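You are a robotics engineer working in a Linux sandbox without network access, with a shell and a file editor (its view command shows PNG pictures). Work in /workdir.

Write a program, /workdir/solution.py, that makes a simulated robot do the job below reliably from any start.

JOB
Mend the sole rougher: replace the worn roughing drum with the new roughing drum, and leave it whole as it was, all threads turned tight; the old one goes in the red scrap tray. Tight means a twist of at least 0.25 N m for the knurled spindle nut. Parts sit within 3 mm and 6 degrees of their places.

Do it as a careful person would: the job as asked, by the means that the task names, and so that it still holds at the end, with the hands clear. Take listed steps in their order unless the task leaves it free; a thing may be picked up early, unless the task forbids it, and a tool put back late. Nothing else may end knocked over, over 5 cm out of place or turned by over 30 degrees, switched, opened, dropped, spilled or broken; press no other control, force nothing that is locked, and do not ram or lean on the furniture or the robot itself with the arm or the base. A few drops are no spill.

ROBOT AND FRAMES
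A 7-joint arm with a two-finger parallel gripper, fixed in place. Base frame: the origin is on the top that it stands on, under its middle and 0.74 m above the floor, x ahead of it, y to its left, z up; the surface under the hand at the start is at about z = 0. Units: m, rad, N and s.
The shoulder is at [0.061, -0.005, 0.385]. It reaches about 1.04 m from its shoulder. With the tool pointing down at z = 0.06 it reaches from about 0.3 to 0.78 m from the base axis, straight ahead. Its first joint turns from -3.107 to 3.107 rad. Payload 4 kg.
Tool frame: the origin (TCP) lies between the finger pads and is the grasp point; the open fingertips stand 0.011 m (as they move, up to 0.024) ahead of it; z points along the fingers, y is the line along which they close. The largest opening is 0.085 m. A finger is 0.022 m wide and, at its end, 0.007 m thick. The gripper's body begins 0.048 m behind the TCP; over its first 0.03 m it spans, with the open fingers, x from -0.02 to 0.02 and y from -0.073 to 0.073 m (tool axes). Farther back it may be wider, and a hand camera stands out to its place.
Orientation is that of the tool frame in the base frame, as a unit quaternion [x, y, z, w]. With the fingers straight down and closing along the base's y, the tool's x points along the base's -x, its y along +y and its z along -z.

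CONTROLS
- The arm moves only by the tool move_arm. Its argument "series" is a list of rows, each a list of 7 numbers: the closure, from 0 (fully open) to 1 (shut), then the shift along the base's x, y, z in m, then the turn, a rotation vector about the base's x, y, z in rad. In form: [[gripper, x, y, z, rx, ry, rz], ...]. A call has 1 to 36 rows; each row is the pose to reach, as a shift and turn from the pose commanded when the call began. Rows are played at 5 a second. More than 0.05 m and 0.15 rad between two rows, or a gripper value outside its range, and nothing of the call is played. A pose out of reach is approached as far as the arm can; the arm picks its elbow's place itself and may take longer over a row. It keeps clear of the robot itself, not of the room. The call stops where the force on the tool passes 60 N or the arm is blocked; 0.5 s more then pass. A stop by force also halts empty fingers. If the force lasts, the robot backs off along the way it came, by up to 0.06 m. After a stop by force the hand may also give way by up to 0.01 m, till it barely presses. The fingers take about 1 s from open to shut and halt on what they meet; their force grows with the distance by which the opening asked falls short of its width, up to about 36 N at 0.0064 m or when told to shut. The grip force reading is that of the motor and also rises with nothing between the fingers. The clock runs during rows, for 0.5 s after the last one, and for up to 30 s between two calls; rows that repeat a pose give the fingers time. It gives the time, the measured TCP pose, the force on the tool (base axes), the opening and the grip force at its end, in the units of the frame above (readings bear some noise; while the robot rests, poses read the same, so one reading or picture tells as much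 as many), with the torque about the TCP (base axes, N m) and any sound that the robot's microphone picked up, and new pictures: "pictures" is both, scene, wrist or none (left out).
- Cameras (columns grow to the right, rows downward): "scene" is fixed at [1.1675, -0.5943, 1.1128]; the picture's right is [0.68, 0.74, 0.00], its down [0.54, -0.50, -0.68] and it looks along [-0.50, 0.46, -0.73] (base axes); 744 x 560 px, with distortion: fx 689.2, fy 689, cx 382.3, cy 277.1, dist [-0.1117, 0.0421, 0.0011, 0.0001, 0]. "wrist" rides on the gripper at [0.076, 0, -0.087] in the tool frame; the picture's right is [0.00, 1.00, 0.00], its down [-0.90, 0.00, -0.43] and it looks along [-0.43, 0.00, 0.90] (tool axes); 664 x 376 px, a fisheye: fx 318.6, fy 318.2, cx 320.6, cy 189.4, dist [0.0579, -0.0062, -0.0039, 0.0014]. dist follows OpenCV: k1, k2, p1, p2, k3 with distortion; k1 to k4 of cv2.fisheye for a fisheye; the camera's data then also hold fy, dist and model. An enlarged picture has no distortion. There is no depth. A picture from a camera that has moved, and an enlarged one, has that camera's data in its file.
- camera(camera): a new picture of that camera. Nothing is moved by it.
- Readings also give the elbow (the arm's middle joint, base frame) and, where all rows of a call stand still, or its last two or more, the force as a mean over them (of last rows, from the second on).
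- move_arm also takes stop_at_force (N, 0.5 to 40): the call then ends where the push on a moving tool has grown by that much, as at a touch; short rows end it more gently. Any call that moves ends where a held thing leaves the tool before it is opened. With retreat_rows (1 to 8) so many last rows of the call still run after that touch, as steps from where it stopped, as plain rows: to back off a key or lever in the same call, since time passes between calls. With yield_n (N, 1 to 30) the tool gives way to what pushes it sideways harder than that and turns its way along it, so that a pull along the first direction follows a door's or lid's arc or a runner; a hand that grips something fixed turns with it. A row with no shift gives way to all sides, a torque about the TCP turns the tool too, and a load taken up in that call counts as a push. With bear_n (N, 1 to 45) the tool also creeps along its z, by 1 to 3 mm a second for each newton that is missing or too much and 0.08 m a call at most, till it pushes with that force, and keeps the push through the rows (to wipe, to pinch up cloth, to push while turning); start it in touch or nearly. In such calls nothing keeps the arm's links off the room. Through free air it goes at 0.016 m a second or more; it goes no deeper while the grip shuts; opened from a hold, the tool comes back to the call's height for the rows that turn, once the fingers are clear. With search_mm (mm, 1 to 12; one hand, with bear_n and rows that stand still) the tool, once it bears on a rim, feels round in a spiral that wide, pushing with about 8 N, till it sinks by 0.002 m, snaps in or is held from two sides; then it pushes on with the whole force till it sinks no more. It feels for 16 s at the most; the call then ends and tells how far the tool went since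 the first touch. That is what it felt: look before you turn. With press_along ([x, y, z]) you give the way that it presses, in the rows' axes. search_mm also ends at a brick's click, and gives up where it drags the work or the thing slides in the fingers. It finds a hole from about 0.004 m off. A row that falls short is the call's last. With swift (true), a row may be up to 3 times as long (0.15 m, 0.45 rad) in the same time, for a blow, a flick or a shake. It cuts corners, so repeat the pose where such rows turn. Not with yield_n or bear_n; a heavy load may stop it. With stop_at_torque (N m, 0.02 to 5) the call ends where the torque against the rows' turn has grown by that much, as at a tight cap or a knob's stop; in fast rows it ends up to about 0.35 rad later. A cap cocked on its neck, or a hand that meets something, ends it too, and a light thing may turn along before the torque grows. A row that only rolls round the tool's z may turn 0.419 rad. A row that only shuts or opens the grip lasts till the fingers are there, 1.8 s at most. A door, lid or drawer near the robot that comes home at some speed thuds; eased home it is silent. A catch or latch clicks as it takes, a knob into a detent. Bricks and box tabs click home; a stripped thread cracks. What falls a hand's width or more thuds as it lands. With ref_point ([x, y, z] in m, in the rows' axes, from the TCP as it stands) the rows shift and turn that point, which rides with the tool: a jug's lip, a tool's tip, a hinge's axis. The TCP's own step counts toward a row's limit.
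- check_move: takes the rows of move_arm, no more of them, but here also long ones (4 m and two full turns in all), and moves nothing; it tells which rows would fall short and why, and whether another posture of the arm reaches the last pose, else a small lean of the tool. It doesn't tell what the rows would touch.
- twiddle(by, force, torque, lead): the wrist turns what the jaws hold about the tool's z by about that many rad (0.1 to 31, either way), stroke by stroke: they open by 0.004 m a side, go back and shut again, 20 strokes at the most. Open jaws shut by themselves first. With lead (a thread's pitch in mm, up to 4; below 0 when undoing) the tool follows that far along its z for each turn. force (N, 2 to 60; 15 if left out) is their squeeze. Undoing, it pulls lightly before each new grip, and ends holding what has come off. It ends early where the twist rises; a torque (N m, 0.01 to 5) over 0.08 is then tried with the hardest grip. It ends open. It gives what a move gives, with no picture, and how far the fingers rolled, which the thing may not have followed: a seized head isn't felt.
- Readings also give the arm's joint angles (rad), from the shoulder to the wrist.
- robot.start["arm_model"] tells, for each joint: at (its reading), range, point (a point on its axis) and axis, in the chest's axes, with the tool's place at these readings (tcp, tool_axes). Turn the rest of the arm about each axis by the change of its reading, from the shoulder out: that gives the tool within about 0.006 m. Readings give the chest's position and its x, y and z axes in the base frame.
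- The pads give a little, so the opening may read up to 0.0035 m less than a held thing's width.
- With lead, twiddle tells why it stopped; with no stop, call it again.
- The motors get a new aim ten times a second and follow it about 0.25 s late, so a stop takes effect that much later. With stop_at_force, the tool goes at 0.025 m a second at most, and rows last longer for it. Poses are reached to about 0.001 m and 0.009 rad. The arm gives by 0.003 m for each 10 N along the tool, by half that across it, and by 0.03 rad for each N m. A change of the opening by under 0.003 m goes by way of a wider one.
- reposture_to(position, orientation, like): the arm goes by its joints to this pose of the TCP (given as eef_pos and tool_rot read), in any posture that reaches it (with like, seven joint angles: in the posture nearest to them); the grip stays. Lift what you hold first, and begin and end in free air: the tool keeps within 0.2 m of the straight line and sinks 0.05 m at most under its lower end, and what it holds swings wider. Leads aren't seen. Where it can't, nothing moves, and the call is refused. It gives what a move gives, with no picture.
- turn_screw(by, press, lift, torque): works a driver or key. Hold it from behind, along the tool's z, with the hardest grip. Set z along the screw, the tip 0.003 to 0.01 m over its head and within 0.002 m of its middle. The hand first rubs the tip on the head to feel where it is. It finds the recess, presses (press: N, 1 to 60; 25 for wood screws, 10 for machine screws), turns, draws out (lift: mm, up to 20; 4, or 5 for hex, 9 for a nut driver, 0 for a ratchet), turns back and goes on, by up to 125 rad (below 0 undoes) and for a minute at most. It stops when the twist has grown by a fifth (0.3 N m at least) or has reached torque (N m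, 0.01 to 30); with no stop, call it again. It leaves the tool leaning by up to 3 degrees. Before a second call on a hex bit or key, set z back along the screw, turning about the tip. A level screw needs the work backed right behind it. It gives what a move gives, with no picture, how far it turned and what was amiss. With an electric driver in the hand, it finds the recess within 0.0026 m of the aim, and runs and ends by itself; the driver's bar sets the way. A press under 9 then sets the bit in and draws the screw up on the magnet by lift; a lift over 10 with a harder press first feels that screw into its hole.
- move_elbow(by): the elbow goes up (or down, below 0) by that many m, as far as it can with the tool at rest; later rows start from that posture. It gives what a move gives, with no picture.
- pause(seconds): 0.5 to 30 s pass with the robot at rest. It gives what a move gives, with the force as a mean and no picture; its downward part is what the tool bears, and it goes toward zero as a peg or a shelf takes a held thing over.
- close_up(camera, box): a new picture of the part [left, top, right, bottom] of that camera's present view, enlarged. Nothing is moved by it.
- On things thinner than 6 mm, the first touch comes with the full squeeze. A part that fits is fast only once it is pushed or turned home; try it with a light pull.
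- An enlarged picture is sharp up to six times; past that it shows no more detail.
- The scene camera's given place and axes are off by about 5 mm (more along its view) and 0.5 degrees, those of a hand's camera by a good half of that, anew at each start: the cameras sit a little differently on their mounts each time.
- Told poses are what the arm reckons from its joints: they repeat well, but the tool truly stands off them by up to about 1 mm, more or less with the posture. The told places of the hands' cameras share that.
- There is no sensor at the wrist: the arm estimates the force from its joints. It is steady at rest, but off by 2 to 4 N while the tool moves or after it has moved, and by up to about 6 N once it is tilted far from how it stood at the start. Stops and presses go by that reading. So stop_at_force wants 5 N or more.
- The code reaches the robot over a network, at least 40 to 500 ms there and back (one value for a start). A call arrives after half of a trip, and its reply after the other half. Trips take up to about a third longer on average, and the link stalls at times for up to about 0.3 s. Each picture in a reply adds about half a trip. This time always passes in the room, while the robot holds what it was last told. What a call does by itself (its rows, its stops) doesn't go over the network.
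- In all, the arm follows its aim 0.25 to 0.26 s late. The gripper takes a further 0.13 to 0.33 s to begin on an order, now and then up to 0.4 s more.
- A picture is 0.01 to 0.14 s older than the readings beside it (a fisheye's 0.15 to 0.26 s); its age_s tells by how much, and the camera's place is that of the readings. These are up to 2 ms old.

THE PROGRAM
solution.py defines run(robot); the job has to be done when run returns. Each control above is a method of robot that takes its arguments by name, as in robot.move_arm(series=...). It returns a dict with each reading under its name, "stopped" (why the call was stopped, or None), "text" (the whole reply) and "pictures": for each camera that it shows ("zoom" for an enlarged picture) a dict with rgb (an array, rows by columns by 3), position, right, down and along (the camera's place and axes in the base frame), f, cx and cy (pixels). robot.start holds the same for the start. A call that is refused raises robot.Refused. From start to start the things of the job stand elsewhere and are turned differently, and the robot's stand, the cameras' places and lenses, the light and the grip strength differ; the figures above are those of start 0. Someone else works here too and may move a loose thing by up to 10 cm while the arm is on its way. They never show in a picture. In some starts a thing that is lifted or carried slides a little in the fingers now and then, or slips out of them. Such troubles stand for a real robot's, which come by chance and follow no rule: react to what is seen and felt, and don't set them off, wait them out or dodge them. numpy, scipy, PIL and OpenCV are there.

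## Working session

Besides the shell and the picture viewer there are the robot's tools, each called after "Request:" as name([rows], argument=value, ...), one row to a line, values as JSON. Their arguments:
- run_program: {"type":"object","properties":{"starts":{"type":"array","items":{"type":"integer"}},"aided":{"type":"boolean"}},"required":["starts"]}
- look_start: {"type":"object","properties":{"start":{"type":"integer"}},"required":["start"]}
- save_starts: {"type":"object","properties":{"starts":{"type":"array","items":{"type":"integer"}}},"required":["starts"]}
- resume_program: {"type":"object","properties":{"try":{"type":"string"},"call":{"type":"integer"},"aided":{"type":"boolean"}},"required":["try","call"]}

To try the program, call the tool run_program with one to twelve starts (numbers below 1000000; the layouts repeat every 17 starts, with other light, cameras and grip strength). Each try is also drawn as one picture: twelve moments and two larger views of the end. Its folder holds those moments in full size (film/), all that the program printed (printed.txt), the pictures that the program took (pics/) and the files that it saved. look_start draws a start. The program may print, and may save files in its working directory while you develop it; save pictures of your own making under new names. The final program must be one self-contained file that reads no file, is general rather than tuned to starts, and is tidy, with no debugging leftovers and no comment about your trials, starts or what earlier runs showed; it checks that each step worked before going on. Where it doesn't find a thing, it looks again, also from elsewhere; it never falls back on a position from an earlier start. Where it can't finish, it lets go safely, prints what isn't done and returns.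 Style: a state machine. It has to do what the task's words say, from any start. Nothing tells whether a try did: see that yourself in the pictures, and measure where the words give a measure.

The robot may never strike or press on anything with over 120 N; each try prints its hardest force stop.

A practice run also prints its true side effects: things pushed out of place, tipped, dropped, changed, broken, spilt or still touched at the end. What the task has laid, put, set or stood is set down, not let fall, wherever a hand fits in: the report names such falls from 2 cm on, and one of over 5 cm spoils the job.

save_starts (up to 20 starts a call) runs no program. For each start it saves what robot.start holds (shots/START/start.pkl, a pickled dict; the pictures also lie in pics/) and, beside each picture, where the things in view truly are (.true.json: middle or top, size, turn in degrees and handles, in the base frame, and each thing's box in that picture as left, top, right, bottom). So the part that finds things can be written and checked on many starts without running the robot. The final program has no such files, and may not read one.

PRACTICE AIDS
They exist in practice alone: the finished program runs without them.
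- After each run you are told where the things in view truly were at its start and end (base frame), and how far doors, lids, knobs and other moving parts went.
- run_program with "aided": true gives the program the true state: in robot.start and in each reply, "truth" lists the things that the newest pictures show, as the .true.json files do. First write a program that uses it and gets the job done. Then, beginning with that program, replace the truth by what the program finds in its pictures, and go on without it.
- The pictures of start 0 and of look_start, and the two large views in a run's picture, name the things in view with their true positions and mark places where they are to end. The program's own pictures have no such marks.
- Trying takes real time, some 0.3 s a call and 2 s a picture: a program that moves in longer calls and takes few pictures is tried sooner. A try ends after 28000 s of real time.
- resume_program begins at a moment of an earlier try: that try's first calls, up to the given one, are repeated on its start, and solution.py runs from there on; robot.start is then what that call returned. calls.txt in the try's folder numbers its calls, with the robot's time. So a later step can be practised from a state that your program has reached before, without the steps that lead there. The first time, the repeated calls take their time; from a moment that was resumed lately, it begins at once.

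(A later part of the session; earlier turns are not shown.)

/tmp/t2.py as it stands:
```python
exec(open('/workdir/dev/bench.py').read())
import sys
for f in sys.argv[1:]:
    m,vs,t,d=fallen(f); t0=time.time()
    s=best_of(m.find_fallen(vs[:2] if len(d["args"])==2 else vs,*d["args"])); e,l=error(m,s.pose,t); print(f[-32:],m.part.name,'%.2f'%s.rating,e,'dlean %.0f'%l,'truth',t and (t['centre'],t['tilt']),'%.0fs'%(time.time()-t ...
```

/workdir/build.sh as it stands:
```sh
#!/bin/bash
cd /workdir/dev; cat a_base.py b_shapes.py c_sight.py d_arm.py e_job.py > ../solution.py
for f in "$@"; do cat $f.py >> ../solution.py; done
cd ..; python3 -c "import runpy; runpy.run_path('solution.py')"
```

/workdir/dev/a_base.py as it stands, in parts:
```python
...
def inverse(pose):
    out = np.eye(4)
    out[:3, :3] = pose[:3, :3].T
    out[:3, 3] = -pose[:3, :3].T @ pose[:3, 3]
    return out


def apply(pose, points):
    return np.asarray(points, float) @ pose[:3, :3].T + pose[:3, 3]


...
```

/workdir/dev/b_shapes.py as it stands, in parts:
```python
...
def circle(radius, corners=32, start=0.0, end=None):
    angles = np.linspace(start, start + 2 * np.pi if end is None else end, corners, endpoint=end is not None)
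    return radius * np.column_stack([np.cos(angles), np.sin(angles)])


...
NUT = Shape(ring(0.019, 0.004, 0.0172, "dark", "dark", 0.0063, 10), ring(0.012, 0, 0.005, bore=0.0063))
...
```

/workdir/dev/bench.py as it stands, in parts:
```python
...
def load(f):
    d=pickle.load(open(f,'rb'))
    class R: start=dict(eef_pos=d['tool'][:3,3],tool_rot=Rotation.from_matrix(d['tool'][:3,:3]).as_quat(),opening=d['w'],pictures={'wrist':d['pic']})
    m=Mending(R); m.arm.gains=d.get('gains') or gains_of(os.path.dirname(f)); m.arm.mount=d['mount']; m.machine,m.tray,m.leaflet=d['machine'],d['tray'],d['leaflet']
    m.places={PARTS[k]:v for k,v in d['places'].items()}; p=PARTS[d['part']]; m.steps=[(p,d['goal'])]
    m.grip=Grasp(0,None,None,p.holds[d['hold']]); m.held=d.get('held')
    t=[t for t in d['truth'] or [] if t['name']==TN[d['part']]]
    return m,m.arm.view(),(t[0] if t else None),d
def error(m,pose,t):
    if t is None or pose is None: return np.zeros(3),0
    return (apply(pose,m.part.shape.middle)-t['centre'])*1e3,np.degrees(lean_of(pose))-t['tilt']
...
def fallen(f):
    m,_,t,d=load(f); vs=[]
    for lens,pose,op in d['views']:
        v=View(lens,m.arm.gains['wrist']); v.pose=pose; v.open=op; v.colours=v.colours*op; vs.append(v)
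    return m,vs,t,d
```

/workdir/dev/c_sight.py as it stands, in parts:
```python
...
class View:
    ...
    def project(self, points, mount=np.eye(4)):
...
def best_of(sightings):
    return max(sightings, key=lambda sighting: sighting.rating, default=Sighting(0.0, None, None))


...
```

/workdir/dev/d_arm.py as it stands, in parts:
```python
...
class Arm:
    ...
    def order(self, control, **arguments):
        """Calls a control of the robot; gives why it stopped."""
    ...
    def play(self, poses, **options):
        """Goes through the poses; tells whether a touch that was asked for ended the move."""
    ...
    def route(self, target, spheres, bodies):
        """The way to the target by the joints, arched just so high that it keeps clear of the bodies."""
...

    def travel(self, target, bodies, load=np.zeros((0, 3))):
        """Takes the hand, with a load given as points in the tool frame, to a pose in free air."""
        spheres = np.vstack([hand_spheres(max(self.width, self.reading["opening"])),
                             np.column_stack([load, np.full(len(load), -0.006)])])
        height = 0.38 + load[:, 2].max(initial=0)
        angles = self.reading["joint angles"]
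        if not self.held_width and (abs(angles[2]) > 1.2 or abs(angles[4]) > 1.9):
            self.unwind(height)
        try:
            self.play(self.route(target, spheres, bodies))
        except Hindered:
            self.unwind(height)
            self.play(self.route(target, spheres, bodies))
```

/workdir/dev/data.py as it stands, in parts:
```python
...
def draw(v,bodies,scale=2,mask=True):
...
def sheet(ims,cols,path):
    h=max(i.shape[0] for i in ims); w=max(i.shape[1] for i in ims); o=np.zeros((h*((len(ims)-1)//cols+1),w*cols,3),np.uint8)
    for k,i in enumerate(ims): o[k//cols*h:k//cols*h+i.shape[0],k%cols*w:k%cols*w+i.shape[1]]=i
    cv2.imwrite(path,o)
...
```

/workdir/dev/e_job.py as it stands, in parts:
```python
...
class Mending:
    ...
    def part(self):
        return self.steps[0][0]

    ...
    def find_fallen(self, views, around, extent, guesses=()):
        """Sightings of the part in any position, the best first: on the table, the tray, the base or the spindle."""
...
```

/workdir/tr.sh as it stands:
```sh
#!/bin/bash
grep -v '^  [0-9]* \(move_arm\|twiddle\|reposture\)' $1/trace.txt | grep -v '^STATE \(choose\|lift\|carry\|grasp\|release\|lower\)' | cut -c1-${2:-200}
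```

```bash
cd /workdir && python3 - <<'EOF'
p='dev/d_arm.py'; s=open(p).read()
s=s.replace('''    def travel(self, target, bodies, load''','''    def follow(self, poses):
        """Goes along a way through free air. Rolling the hand swings the elbow out, so that is raised in between."""
        for stretch in np.array_split(poses, len(poses) // 14 + 1):
            self.play(list(stretch))
            angles = self.reading["joint angles"]
            if abs(angles[2] * np.sin(angles[1])) > 0.45:
                self.order("move_elbow", by=0.3)

    def travel(self, target, bodies, load''')
s=s.replace("self.play(self.route(target, spheres, bodies))","self.follow(self.route(target, spheres, bodies))")
open(p,'w').write(s)
p='dev/z_log.py'; s=open(p).read()
s=s.replace("'stops so far'","'stops so far'")
open(p,'w').write(s)
EOF
sed -i "s/(move_arm\\\\|twiddle\\\\|reposture/(move_arm\\\\|twiddle\\\\|move_elbow\\\\|reposture/" tr.sh; cat tr.sh; ./build.sh z_log; ls runs/*/fallen_*.pkl | wc -l; ls runs/*/fallen_*.pkl | cut -d/ -f2 | uniq -c
export OMP_NUM_THREADS=1 OPENBLAS_NUM_THREADS=1
(python3 /tmp/t2.py $(ls runs/028_start216/fallen_*.pkl | head -24) > /tmp/f1.txt 2>&1 &); timeout 500 python3 /tmp/t2.py $(ls runs/028_start218/fallen_*.pkl | head -12) runs/028_start2{0,10,11,12,13,14,15,17,19}*/fallen_*.pkl > /tmp/f2.txt 2>&1; cat /tmp/f1.txt /tmp/f2.txt
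```

```text
#!/bin/bash
grep -v '^  [0-9]* \(move_arm\|twiddle\|move_elbow\|reposture\)' $1/trace.txt | grep -v '^STATE \(choose\|lift\|carry\|grasp\|release\|lower\)' | cut -c1-${2:-200}
235
     28 025_start0
     14 025_start1
     14 025_start2
      7 025_start3
     20 025_start4
     20 025_start5
     18 025_start6
     32 025_start8
      3 027_start205
      2 028_start204
      2 028_start205
      2 028_start211
      2 028_start215
     40 028_start216
     31 028_start218
runs/028_start216/fallen_044.pkl spindle nut 0.41 [-564.73 -336.18   31.11] dlean 27 truth ([0.804, 0.524, 0.018], 90) 11s
runs/028_start216/fallen_050.pkl spindle nut 0.20 [-423.86 -303.39   23.9 ] dlean 11 truth ([0.804, 0.524, 0.018], 90) 4s
runs/028_start216/fallen_057.pkl spindle nut 0.16 [-321.43 -346.72   -9.74] dlean -1 truth ([0.804, 0.524, 0.018], 90) 1s
runs/028_start216/fallen_064.pkl spindle nut 0.32 [-513.6  -386.52   32.03] dlean -2 truth ([0.804, 0.524, 0.018], 90) 7s
runs/028_start216/fallen_086.pkl spindle nut 0.83 [-718.84 -411.69    1.95] dlean 29 truth ([0.804, 0.524, 0.018], 90) 12s
runs/028_start216/fallen_092.pkl spindle nut 0.09 [-372.39 -342.44   16.6 ] dlean -33 truth ([0.804, 0.524, 0.018], 90) 1s
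runs/028_start218/fallen_060.pkl clamp flange 0.85 [-0.49 -0.06  1.49] dlean 4 truth ([0.5, -0.015, 0.006], 0) 3s
runs/028_start218/fallen_066.pkl clamp flange 0.80 [-0.01  0.43 -0.89] dlean 1 truth ([0.5, -0.015, 0.006], 0) 1s
runs/028_start218/fallen_073.pkl clamp flange 0.41 [-57.95 105.98  14.44] dlean 92 truth ([0.5, -0.015, 0.006], 0) 1s
runs/028_start218/fallen_079.pkl clamp flange 0.45 [-87.3  -69.13   9.9 ] dlean 96 truth ([0.5, -0.015, 0.006], 0) 3s
runs/028_start218/fallen_086.pkl clamp flange 0.87 [-0.18  0.07 -2.29] dlean 2 truth ([0.5, -0.015, 0.006], 0) 3s
runs/028_start218/fallen_092.pkl clamp flange 0.81 [-0.08  0.45 -0.46] dlean 1 truth ([0.5, -0.015, 0.006], 0) 1s
runs/028_start218/fallen_099.pkl clamp flange 0.30 [ 59.2  -93.74  19.42] dlean 97 truth ([0.5, -0.015, 0.006], 0) 3s
runs/028_start218/fallen_106.pkl clamp flange 0.24 [ 22.26 -64.41  16.01] dlean 90 truth ([0.5, -0.015, 0.006], 0) 3s
runs/028_start218/fallen_236.pkl clamp flange 0.86 [-0.48  0.07  1.46] dlean 5 truth ([0.5, -0.015, 0.006], 0) 3s
runs/028_start218/fallen_242.pkl clamp flange 0.81 [ 0.02  0.44 -0.49] dlean 1 truth ([0.5, -0.015, 0.006], 0) 1s
runs/028_start218/fallen_249.pkl clamp flange 0.37 [-88.38 -62.99  11.9 ] dlean 87 truth ([0.5, -0.015, 0.006], 0) 3s
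runs/028_start218/fallen_256.pkl clamp flange 0.45 [-78.04 -69.06  11.85] dlean 96 truth ([0.5, -0.015, 0.006], 0) 3s
runs/028_start204/fallen_160.pkl clamp flange 0.85 [-1.11 -0.24  1.22] dlean 5 truth ([0.568, 0.109, 0.006], 0) 3s
runs/028_start204/fallen_166.pkl clamp flange 0.80 [-1.29  0.78 -0.25] dlean 2 truth ([0.568, 0.109, 0.006], 0) 1s
runs/028_start205/fallen_077.pkl spacer 0.80 [ 0.09  0.87 -0.18] dlean 2 truth ([0.37, -0.005, 0.085], 0) 1s
runs/028_start205/fallen_083.pkl spacer 0.82 [ 0.11  0.99 -1.18] dlean 2 truth ([0.37, -0.005, 0.085], 0) 2s
Traceback (most recent call last):
  File "/tmp/t2.py", line 4, in <module>
    m,vs,t,d=fallen(f); t0=time.time()
             ~~~~~~^^^
  File "<string>", line 18, in fallen
  File "<string>", line 5, in load
FileNotFoundError: [Errno 2] No such file or directory: 'runs/028_start210*/fallen_*.pkl'
```

```bash
cd /workdir && export OMP_NUM_THREADS=1 OPENBLAS_NUM_THREADS=1; cat > /tmp/t10.py <<'EOF'
exec(open('/workdir/dev/bench.py').read())
import sys
for f in sys.argv[1:]:
    m,vs,t,d=fallen(f)
    if len(d['args'])==2: continue
    s=best_of(m.find_fallen(vs,*d["args"])); e,l=error(m,s.pose,t)
    print('%.2f'%s.rating,'TRUE ' if np.linalg.norm(e)<5 and t else 'false',f[5:],m.part.name,e,'dlean %.0f'%l,'truth',t and (t['centre'],t['tilt']),flush=True)
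EOF
timeout 550 python3 /tmp/t10.py runs/025*/fallen_*.pkl runs/027*/fallen_*.pkl runs/028_start21[15]/fallen_*.pkl > /tmp/f2.txt 2>&1; sort /tmp/f2.txt | cut -c1-150; cat /tmp/f1.txt
```

```text
0.12 false 025_start2/fallen_136.pkl guard [0. 0. 0.] dlean 0 truth None
0.25 false 025_start3/fallen_051.pkl guard [0. 0. 0.] dlean 0 truth None
0.26 false 025_start2/fallen_118.pkl guard [0. 0. 0.] dlean 0 truth None
0.27 false 025_start2/fallen_101.pkl guard [0. 0. 0.] dlean 0 truth None
0.28 false 025_start0/fallen_144.pkl guard [   0.85 -124.68   15.92] dlean -17 truth ([0.482, 0.136, 0.053], 107)
0.30 TRUE  025_start1/fallen_100.pkl guard [ 1.07 -2.18  2.49] dlean 8 truth ([0.265, 0.106, 0.053], 107)
0.31 false 025_start0/fallen_155.pkl guard [ 17.01 -10.69  17.09] dlean -13 truth ([0.482, 0.136, 0.053], 107)
0.31 false 025_start0/fallen_166.pkl guard [ -3.52 -22.4   22.75] dlean 9 truth ([0.482, 0.136, 0.053], 107)
0.31 false 025_start1/fallen_034.pkl guard [-4.19 -3.41 12.84] dlean 7 truth ([0.265, 0.106, 0.053], 107)
0.32 false 025_start3/fallen_040.pkl guard [0. 0. 0.] dlean 0 truth None
0.32 false 025_start6/fallen_196.pkl guard [ 16.1  -13.98  20.28] dlean 7 truth ([0.419, -0.077, 0.054], 110)
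0.33 false 025_start1/fallen_067.pkl guard [18.65 -8.71 15.44] dlean 4 truth ([0.265, 0.106, 0.053], 107)
0.35 false 025_start0/fallen_053.pkl guard [0.19 6.22 9.51] dlean 6 truth ([0.493, 0.132, 0.053], 108)
0.36 false 025_start0/fallen_064.pkl guard [-25.34 -24.26  19.26] dlean -17 truth ([0.493, 0.132, 0.053], 108)
0.38 false 025_start1/fallen_056.pkl guard [15.39 10.23 18.24] dlean 9 truth ([0.265, 0.106, 0.053], 107)
0.38 false 025_start4/fallen_111.pkl guard [ -6.67 -22.74  -5.6 ] dlean -1 truth ([0.77, -0.22, 0.039], 90)
0.39 TRUE  025_start0/fallen_188.pkl guard [-1.28  1.42 -2.97] dlean 4 truth ([0.482, 0.136, 0.053], 107)
0.39 false 025_start6/fallen_139.pkl guard [ 1.43  5.97 15.89] dlean 9 truth ([0.419, -0.077, 0.054], 110)
0.40 false 025_start1/fallen_045.pkl guard [ 23.37 -10.47  14.39] dlean 8 truth ([0.265, 0.106, 0.053], 107)
0.41 TRUE  025_start0/fallen_120.pkl guard [-0.46  1.57 -0.86] dlean 3 truth ([0.482, 0.136, 0.053], 107)
0.41 false 025_start0/fallen_031.pkl guard [11.3   3.84 19.07] dlean -0 truth ([0.493, 0.132, 0.053], 108)
0.42 TRUE  025_start0/fallen_042.pkl guard [ 2.67 -1.84  0.97] dlean -4 truth ([0.493, 0.132, 0.053], 108)
0.43 TRUE  025_start0/fallen_107.pkl guard [ 0.52  1.66 -4.63] dlean -7 truth ([0.482, 0.136, 0.053], 107)
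0.43 TRUE  025_start0/fallen_177.pkl guard [-1.15  0.25 -3.43] dlean 4 truth ([0.482, 0.136, 0.053], 107)
0.44 false 025_start1/fallen_078.pkl guard [ 19.57 -10.35  12.58] dlean 4 truth ([0.265, 0.106, 0.053], 107)
0.44 false 025_start1/fallen_089.pkl guard [18.12 -1.2  13.17] dlean 8 truth ([0.265, 0.106, 0.053], 107)
0.46 TRUE  025_start5/fallen_096.pkl guard [ 1.19 -2.47 -0.35] dlean -0 truth ([-0.081, -0.661, 0.039], 90)
0.46 false 025_start0/fallen_131.pkl guard [ 6.82  5.02 20.59] dlean 2 truth ([0.482, 0.136, 0.053], 107)
0.47 TRUE  025_start5/fallen_122.pkl guard [ 1.18 -3.49 -0.24] dlean -1 truth ([-0.081, -0.661, 0.039], 90)
0.47 TRUE  025_start5/fallen_135.pkl guard [ 1.39 -2.53 -0.08] dlean -1 truth ([-0.081, -0.661, 0.039], 90)
0.47 false 025_start0/fallen_076.pkl guard [10.96  5.41 21.02] dlean 1 truth ([0.493, 0.132, 0.053], 108)
0.48 TRUE  025_start5/fallen_083.pkl guard [ 0.75 -3.43 -0.59] dlean -0 truth ([-0.081, -0.661, 0.039], 90)
0.48 TRUE  025_start5/fallen_109.pkl guard [ 0.92 -3.47 -0.55] dlean -1 truth ([-0.081, -0.661, 0.039], 90)
0.48 TRUE  025_start5/fallen_148.pkl guard [ 1.2  -3.59 -0.4 ] dlean -1 truth ([-0.081, -0.661, 0.039], 90)
0.49 TRUE  025_start5/fallen_044.pkl guard [ 1.   -2.08 -0.44] dlean -1 truth ([-0.081, -0.661, 0.039], 90)
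0.49 TRUE  025_start5/fallen_057.pkl guard [ 0.91 -3.54 -0.57] dlean -0 truth ([-0.081, -0.661, 0.039], 90)
0.49 TRUE  025_start5/fallen_070.pkl guard [ 1.16 -3.4  -0.48] dlean -1 truth ([-0.081, -0.661, 0.039], 90)
0.50 TRUE  025_start8/fallen_095.pkl guard [ 0.02 -3.09 -2.77] dlean -1 truth ([0.385, 0.058, 0.057], 114)
0.52 TRUE  025_start6/fallen_128.pkl guard [ 1.87  0.67 -0.52] dlean 2 truth ([0.419, -0.077, 0.054], 110)
0.52 TRUE  025_start6/fallen_150.pkl guard [ 0.29  0.77 -0.14] dlean 3 truth ([0.419, -0.077, 0.054], 110)
0.56 TRUE  025_start0/fallen_087.pkl guard [ 1.62 -0.99 -2.02] dlean -1 truth ([0.493, 0.132, 0.053], 108)
0.57 TRUE  025_start2/fallen_049.pkl guard [-0.39  0.28 -0.52] dlean -1 truth ([0.536, 0.005, 0.039], 90)
0.57 TRUE  025_start8/fallen_058.pkl guard [-1.8  -2.56 -2.66] dlean -0 truth ([0.385, 0.058, 0.057], 114)
0.59 TRUE  025_start2/fallen_031.pkl guard [ 0.13 -0.07 -0.49] dlean 1 truth ([0.536, 0.005, 0.039], 90)
0.62 TRUE  025_start4/fallen_152.pkl guard [-0.98 -0.75 -0.22] dlean -0 truth ([0.77, -0.22, 0.039], 90)
0.64 TRUE  025_start5/fallen_031.pkl guard [ 0.82 -0.14  0.04] dlean -1 truth ([-0.081, -0.661, 0.039], 90)
0.65 TRUE  025_start4/fallen_059.pkl guard [-1.1  -0.66 -0.26] dlean -0 truth ([0.77, -0.22, 0.039], 90)
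0.66 TRUE  025_start4/fallen_046.pkl guard [-1.17 -0.67  0.08] dlean -0 truth ([0.77, -0.22, 0.039], 90)
0.66 TRUE  025_start4/fallen_098.pkl guard [-0.75 -1.28 -0.38] dlean -1 truth ([0.77, -0.22, 0.039], 90)
0.66 TRUE  025_start4/fallen_137.pkl guard [-0.83 -0.97 -0.03] dlean -0 truth ([0.77, -0.22, 0.039], 90)
0.67 TRUE  025_start4/fallen_033.pkl guard [-0.92 -0.77 -0.5 ] dlean -0 truth ([0.77, -0.22, 0.039], 90)
0.67 TRUE  025_start4/fallen_072.pkl guard [-1.02 -0.69 -0.15] dlean -0 truth ([0.77, -0.22, 0.039], 90)
0.67 TRUE  025_start4/fallen_085.pkl guard [-0.76 -0.8  -0.27] dlean -0 truth ([0.77, -0.22, 0.039], 90)
0.67 TRUE  025_start4/fallen_124.pkl guard [-0.83 -0.81 -0.29] dlean -0 truth ([0.77, -0.22, 0.039], 90)
0.67 TRUE  025_start6/fallen_174.pkl guard [ 0.88 -0.09  0.76] dlean -0 truth ([0.419, -0.077, 0.054], 110)
0.67 TRUE  025_start6/fallen_185.pkl guard [ 0.73 -0.24  0.33] dlean -0 truth ([0.419, -0.077, 0.054], 110)
0.68 TRUE  025_start8/fallen_082.pkl guard [-1.2  -1.21  0.02] dlean -0 truth ([0.385, 0.058, 0.057], 114)
0.69 TRUE  025_start6/fallen_163.pkl guard [ 0.36 -0.25  0.6 ] dlean -1 truth ([0.419, -0.077, 0.054], 110)
0.69 TRUE  025_start8/fallen_069.pkl guard [-1.29 -1.24  0.05] dlean 0 truth ([0.385, 0.058, 0.057], 114)
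0.69 TRUE  025_start8/fallen_121.pkl guard [-1.16 -1.35 -0.07] dlean -0 truth ([0.385, 0.058, 0.057], 114)
0.70 TRUE  025_start6/fallen_075.pkl guard [0.61 0.05 0.12] dlean -0 truth ([0.442, -0.07, 0.039], 90)
0.70 TRUE  025_start8/fallen_106.pkl guard [-1.15 -1.08  0.01] dlean 0 truth ([0.385, 0.058, 0.057], 114)
0.72 TRUE  025_start8/fallen_134.pkl guard [-0.94 -0.87 -0.02] dlean -1 truth ([0.385, 0.058, 0.057], 114)
0.74 TRUE  025_start6/fallen_033.pkl guard [0.25 0.14 0.11] dlean 0 truth ([0.349, -0.396, 0.039], 90)
0.80 TRUE  025_start8/fallen_035.pkl guard [-1.25 -0.79 -1.44] dlean 0 truth ([0.594, 0.03, 0.073], 0)
runs/028_start216/fallen_044.pkl spindle nut 0.41 [-564.73 -336.18   31.11] dlean 27 truth ([0.804, 0.524, 0.018], 90) 11s
runs/028_start216/fallen_050.pkl spindle nut 0.20 [-423.86 -303.39   23.9 ] dlean 11 truth ([0.804, 0.524, 0.018], 90) 4s
runs/028_start216/fallen_057.pkl spindle nut 0.16 [-321.43 -346.72   -9.74] dlean -1 truth ([0.804, 0.524, 0.018], 90) 1s
runs/028_start216/fallen_064.pkl spindle nut 0.32 [-513.6  -386.52   32.03] dlean -2 truth ([0.804, 0.524, 0.018], 90) 7s
runs/028_start216/fallen_086.pkl spindle nut 0.83 [-718.84 -411.69    1.95] dlean 29 truth ([0.804, 0.524, 0.018], 90) 12s
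runs/028_start216/fallen_092.pkl spindle nut 0.09 [-372.39 -342.44   16.6 ] dlean -33 truth ([0.804, 0.524, 0.018], 90) 1s
runs/028_start216/fallen_099.pkl spindle nut 0.15 [-381.76 -444.73    2.21] dlean 0 truth ([0.804, 0.524, 0.018], 90) 1s
runs/028_start216/fallen_106.pkl spindle nut 0.15 [-377.6  -417.12    2.52] dlean 28 truth ([0.804, 0.524, 0.018], 90) 1s
runs/028_start216/fallen_117.pkl spindle nut 0.41 [-488.93 -454.51    3.15] dlean 1 truth ([0.804, 0.524, 0.018], 90) 12s
runs/028_start216/fallen_123.pkl spindle nut 0.07 [-326.91 -354.7     3.07] dlean -5 truth ([0.804, 0.524, 0.018], 90) 1s
runs/028_start216/fallen_130.pkl spindle nut 0.08 [-329.77 -366.9    -9.78] dlean -0 truth ([0.804, 0.524, 0.018], 90) 1s
runs/028_start216/fallen_137.pkl spindle nut 0.14 [-370.79 -422.26   14.25] dlean 29 truth ([0.804, 0.524, 0.018], 90) 1s
runs/028_start216/fallen_142.pkl spindle nut 0.34 [-692.71 -503.74   -6.13] dlean -41 truth ([0.804, 0.524, 0.018], 90) 10s
runs/028_start216/fallen_148.pkl spindle nut 0.12 [-378.64 -435.51    2.93] dlean -7 truth ([0.804, 0.524, 0.018], 90) 1s
runs/028_start216/fallen_155.pkl spindle nut 0.29 [-424.38 -304.66   -1.93] dlean -10 truth ([0.804, 0.524, 0.018], 90) 4s
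runs/028_start216/fallen_162.pkl spindle nut 0.07 [-323.49 -341.25    8.11] dlean 16 truth ([0.804, 0.524, 0.018], 90) 1s
runs/028_start216/fallen_169.pkl spindle nut 0.48 [-576.9  -379.32  -11.74] dlean -31 truth ([0.804, 0.524, 0.018], 90) 14s
runs/028_start216/fallen_175.pkl spindle nut 0.29 [-321.07 -357.71    4.56] dlean 2 truth ([0.804, 0.524, 0.018], 90) 1s
runs/028_start216/fallen_182.pkl spindle nut 0.18 [-501.92 -260.36   -2.05] dlean -5 truth ([0.804, 0.524, 0.018], 90) 3s
runs/028_start216/fallen_188.pkl spindle nut 0.20 [-329.59 -401.93    1.11] dlean -1 truth ([0.804, 0.524, 0.018], 90) 1s
runs/028_start216/fallen_193.pkl spindle nut 0.39 [-416.54 -454.21   32.61] dlean -2 truth ([0.804, 0.524, 0.018], 90) 12s
runs/028_start216/fallen_199.pkl spindle nut 0.08 [-332.84 -419.26   12.48] dlean -2 truth ([0.804, 0.524, 0.018], 90) 1s
runs/028_start216/fallen_206.pkl spindle nut 0.21 [-457.91 -456.3     0.07] dlean 24 truth ([0.804, 0.524, 0.018], 90) 1s
runs/028_start216/fallen_213.pkl spindle nut 0.07 [-326.47 -362.53   10.53] dlean -5 truth ([0.804, 0.524, 0.018], 90) 1s
```

```bash
cd /workdir && for r in runs/025*; do echo $r; cat $r/printed.txt | cut -c1-140 | head -14; done; cat dev/z_guard.py
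```

```text
runs/025_start0
DROP lift guard [0.471, 0.007, 0.272] call 18 lift (guard): let fall
call 93 approach (guard): it is not where it was
call 107 approach (guard): it cannot be reached
The guard is nowhere to be seen.
Not done: the guard is not laid aside.
Not done: the guard is not fitted to the machine.
Not done: the guard is not laid aside.
Not done: the guard is not fitted to the machine.
Not done: the guard is not laid aside.
Not done: the guard is not fitted to the machine.
cpu 1142
runs/025_start1
DROP lift guard [0.371, 0.007, 0.327] call 22 lift (guard): let fall
The guard is nowhere to be seen.
Not done: the guard is not laid aside.
Not done: the guard is not fitted to the machine.
Not done: the guard is not laid aside.
Not done: the guard is not fitted to the machine.
Not done: the guard is not laid aside.
Not done: the guard is not fitted to the machine.
cpu 618
runs/025_start2
DROP carry guard [0.4, -0.054, 0.325] call 19 carry (guard): let fall
call 36 approach (guard): it is not where it was
DROP lift guard [0.637, -0.217, 0.21] call 76 lift (guard): let fall
The guard is nowhere to be seen.
Not done: the guard is not fitted to the machine.
Not done: the guard is not laid aside.
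Not done: the guard is not fitted to the machine.
Not done: the guard is not laid aside.
Not done: the guard is not fitted to the machine.
cpu 563
runs/025_start3
DROP lower guard [0.661, 0.153, 0.19] call 21 lower (guard): let fall
The guard is nowhere to be seen.
Not done: the guard is not laid aside.
Not done: the guard is not fitted to the machine.
Not done: the guard is not laid aside.
Not done: the guard is not fitted to the machine.
Not done: the guard is not laid aside.
Not done: the guard is not fitted to the machine.
cpu 323
runs/025_start4
DROP carry guard [0.539, -0.154, 0.328] call 21 carry (guard): let fall
call 33 approach (guard): it cannot be reached
call 46 approach (guard): it cannot be reached
call 59 approach (guard): it cannot be reached
call 72 approach (guard): it cannot be reached
call 85 approach (guard): it cannot be reached
call 98 approach (guard): it cannot be reached
call 111 approach (guard): it cannot be reached
call 124 approach (guard): it cannot be reached
call 137 approach (guard): it cannot be reached
call 152 approach (guard): it cannot be reached
Not done: the guard is not laid aside.
Not done: the guard is not fitted to the machine.
Not done: the guard is not laid aside.
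runs/025_start5
DROP lift guard [-0.007, -0.53, 0.299] call 18 lift (guard): let fall
call 31 approach (guard): it cannot be reached
call 44 approach (guard): it cannot be reached
call 57 approach (guard): it cannot be reached
call 70 approach (guard): it cannot be reached
call 83 approach (guard): it cannot be reached
call 96 approach (guard): it cannot be reached
call 109 approach (guard): it cannot be reached
call 122 approach (guard): it cannot be reached
call 135 approach (guard): it cannot be reached
call 148 approach (guard): it cannot be reached
Not done: the guard is not laid aside.
Not done: the guard is not fitted to the machine.
Not done: the guard is not laid aside.
runs/025_start6
DROP carry guard [0.349, -0.284, 0.306] call 21 carry (guard): let fall
DROP lower guard [0.42, -0.194, 0.31] call 63 lower (guard): let fall
solution.py:331: RuntimeWarning: Mean of empty slice.
  score = -(grain * direction).real.mean(1) * np.minimum(0.3 + colour, 1)
numpy/_core/_methods.py:136: RuntimeWarning: 
  ret = um.true_divide(
DROP lift guard [0.42, -0.192, 0.286] call 115 lift (guard): let fall
The guard is nowhere to be seen.
Not done: the guard is not laid aside.
Not done: the guard is not fitted to the machine.
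Not done: the guard is not laid aside.
Not done: the guard is not fitted to the machine.
cpu 756
runs/025_start8
DROP lower guard [0.589, 0.036, 0.17] call 22 lower (guard): let fall
DROP carry guard [0.369, -0.044, 0.327] call 46 carry (guard): let fall
call 69 approach (guard): it cannot be reached
call 82 approach (guard): it cannot be reached
call 106 approach (guard): it cannot be reached
call 121 approach (guard): it cannot be reached
call 134 approach (guard): it cannot be reached
call 149 approach (guard): it cannot be reached
call 162 approach (guard): it cannot be reached
call 176 approach (guard): it cannot be reached
call 200 approach (guard): it cannot be reached
call 237 approach (guard): it cannot be reached
Not done: the guard is not fitted to the machine.
Not done: the guard is not laid aside.
STEPS=[(guard,ASIDE),(guard,SEATED)]*3
_ODDS=lambda part:1.0
_PHASES=(.45,.4,.15)
```

```bash
cd /workdir && export OMP_NUM_THREADS=1 OPENBLAS_NUM_THREADS=1; cat > /tmp/t11.py <<'EOF'
exec(open('/workdir/dev/bench.py').read())
REACH=1.0
ims=[]
for f in sorted(glob.glob('runs/028_start216/fallen_*.pkl')):
    d=pickle.load(open(f,'rb'))
    if len(d['args'])!=2: continue
    m,vs,t,d=fallen(f); place=d['args'][0]; print(f,place,apply(inverse(m.machine),place))
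    near=np.abs(place[:2]-t['centre'][:2]).max()<.35
    if near or f.endswith('086.pkl'):
        fs=m.find_fallen(vs[:2],*d['args'])
        for s in fs[:3]: print('   %.2f'%s.rating,error(m,s.pose,t))
        for v in vs[:2]:
            im=draw(v,[(NUT,fs[0].pose)],1,False); cv2.circle(im,tuple(v.project(np.array(t['centre'])).round().astype(int).tolist()),18,(0,0,255),1); ims.append(im)
sheet(ims,2,'/tmp/m.png')
EOF
python3 /tmp/t11.py
```

```text
runs/028_start216/fallen_044.pkl [0.48 0.23 0.12] [0.16 0.09 0.12]
   0.62 (array([ 6.52,  6.1 , -8.23]), np.float64(2.0795905567323985))
   0.40 (array([-2.38, -5.69,  2.05]), np.float64(-2.9859386175110956))
   0.40 (array([-653.54, -243.98,   -9.05]), np.float64(-2.494239055205469))
runs/028_start216/fallen_086.pkl [0.27 0.26 0.04] [-0.05  0.11  0.04]
   0.83 (array([-718.84, -411.69,    1.95]), np.float64(29.20290567600418))
   0.83 (array([-718.86, -385.68,    1.96]), np.float64(29.19496162439448))
   0.82 (array([-718.86, -394.33,    1.96]), np.float64(29.179450473134608))
runs/028_start216/fallen_117.pkl [0.43 0.12 0.02] [ 0.11 -0.02  0.02]
runs/028_start216/fallen_142.pkl [0.44 0.25 0.  ] [0.12 0.1  0.  ]
runs/028_start216/fallen_169.pkl [0.48 0.1  0.01] [ 0.16 -0.05  0.01]
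runs/028_start216/fallen_193.pkl [ 0.44 -0.    0.  ] [ 0.12 -0.15  0.  ]
runs/028_start216/fallen_220.pkl [0.37 0.03 0.02] [ 0.04 -0.11  0.02]
runs/028_start216/fallen_238.pkl [ 0.4  -0.04  0.02] [ 0.08 -0.18  0.02]
runs/028_start216/fallen_251.pkl [0.06 0.17 0.02] [-0.26  0.03  0.02]
runs/028_start216/fallen_278.pkl [0.35 0.21 0.02] [0.03 0.06 0.02]
runs/028_start216/fallen_291.pkl [0.08 0.11 0.02] [-0.25 -0.03  0.02]
runs/028_start216/fallen_321.pkl [0.34 0.21 0.04] [0.02 0.07 0.04]
```

View /tmp/m.png

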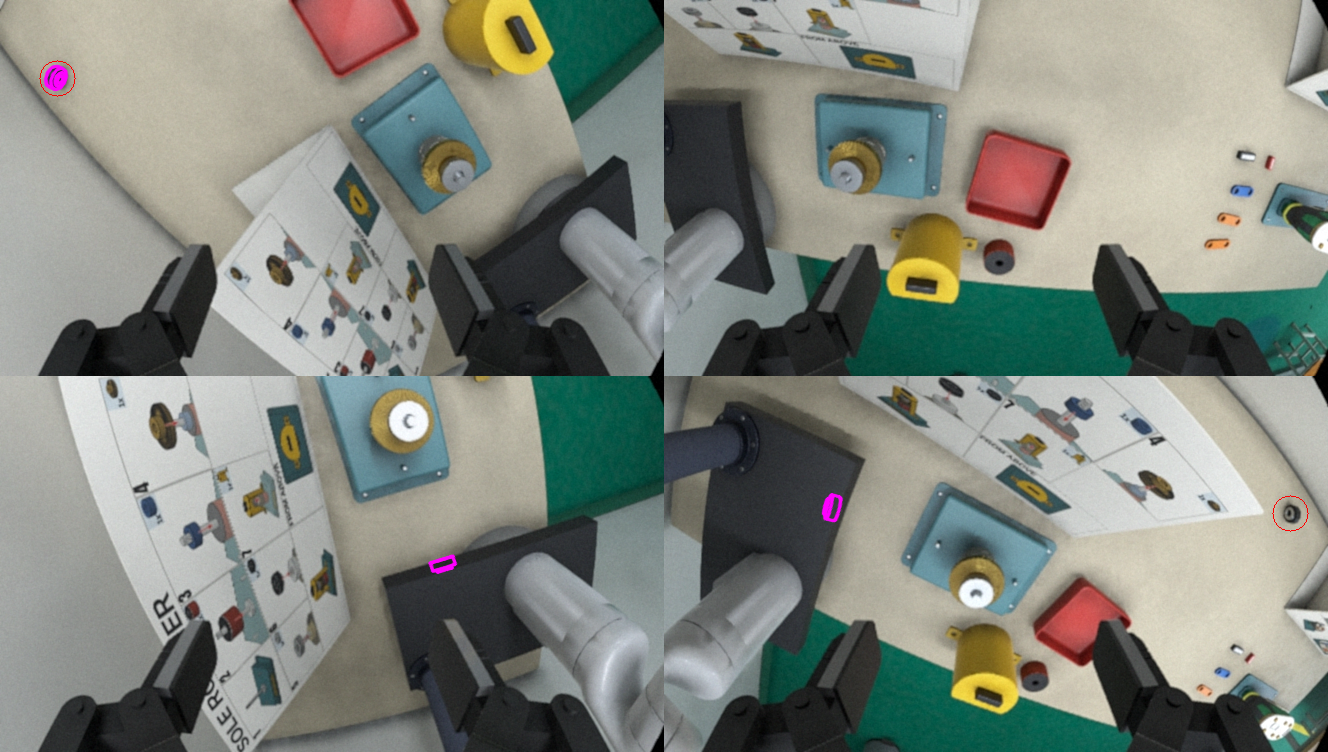

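```bash
cd /workdir && for r in runs/01[4-9]* runs/02[0-368]*; do grep -H "left the fingers" $r/printed.txt | grep -v DROP | sed 's/printed.txt//'; done; ls -d runs/01[4-9]* runs/02[0-368]* | wc -l; grep -H "left the" runs/024*/printed.txt runs/025*/printed.txt | grep -v DROP
```

```text
runs/017_start1/:call 189 lift (brass brush): it has left the fingers
runs/021_start9/:call 74 lift (brass brush): it has left the fingers
runs/021_start9/:call 103 lift (spacer): it has left the fingers
runs/021_start9/:call 133 lift (worn drum): it has left the fingers
runs/022_start11/:call 35 carry (spindle nut): it has left the fingers
runs/022_start11/:call 77 lift (spacer): it has left the fingers
runs/022_start14/:call 104 lift (new drum): it has left the fingers
runs/023_start102/:call 103 carry (new drum): it has left the fingers
runs/023_start102/:call 161 lower (brass brush): it has left the fingers
runs/026_start205/:carry (spindle nut): it has left the fingers
runs/026_start206/:carry (new drum): it has left the fingers
runs/026_start206/:lift (spindle nut): it has left the fingers
runs/026_start208/:lift (spacer): it has left the fingers
runs/026_start209/:lift (spacer): it has left the fingers
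runs/028_start205/:call 70 lift (spacer): it has left the fingers
runs/028_start211/:call 151 lift (clamp flange): it has left the fingers
runs/028_start215/:call 191 lift (guard): it has left the fingers
runs/028_start216/:call 37 carry (spindle nut): it has left the fingers
54
runs/024_start0/printed.txt:call 257 lift (brass brush): it has left the fingers
runs/024_start4/printed.txt:call 22 lower (guard): it has left the fingers
```

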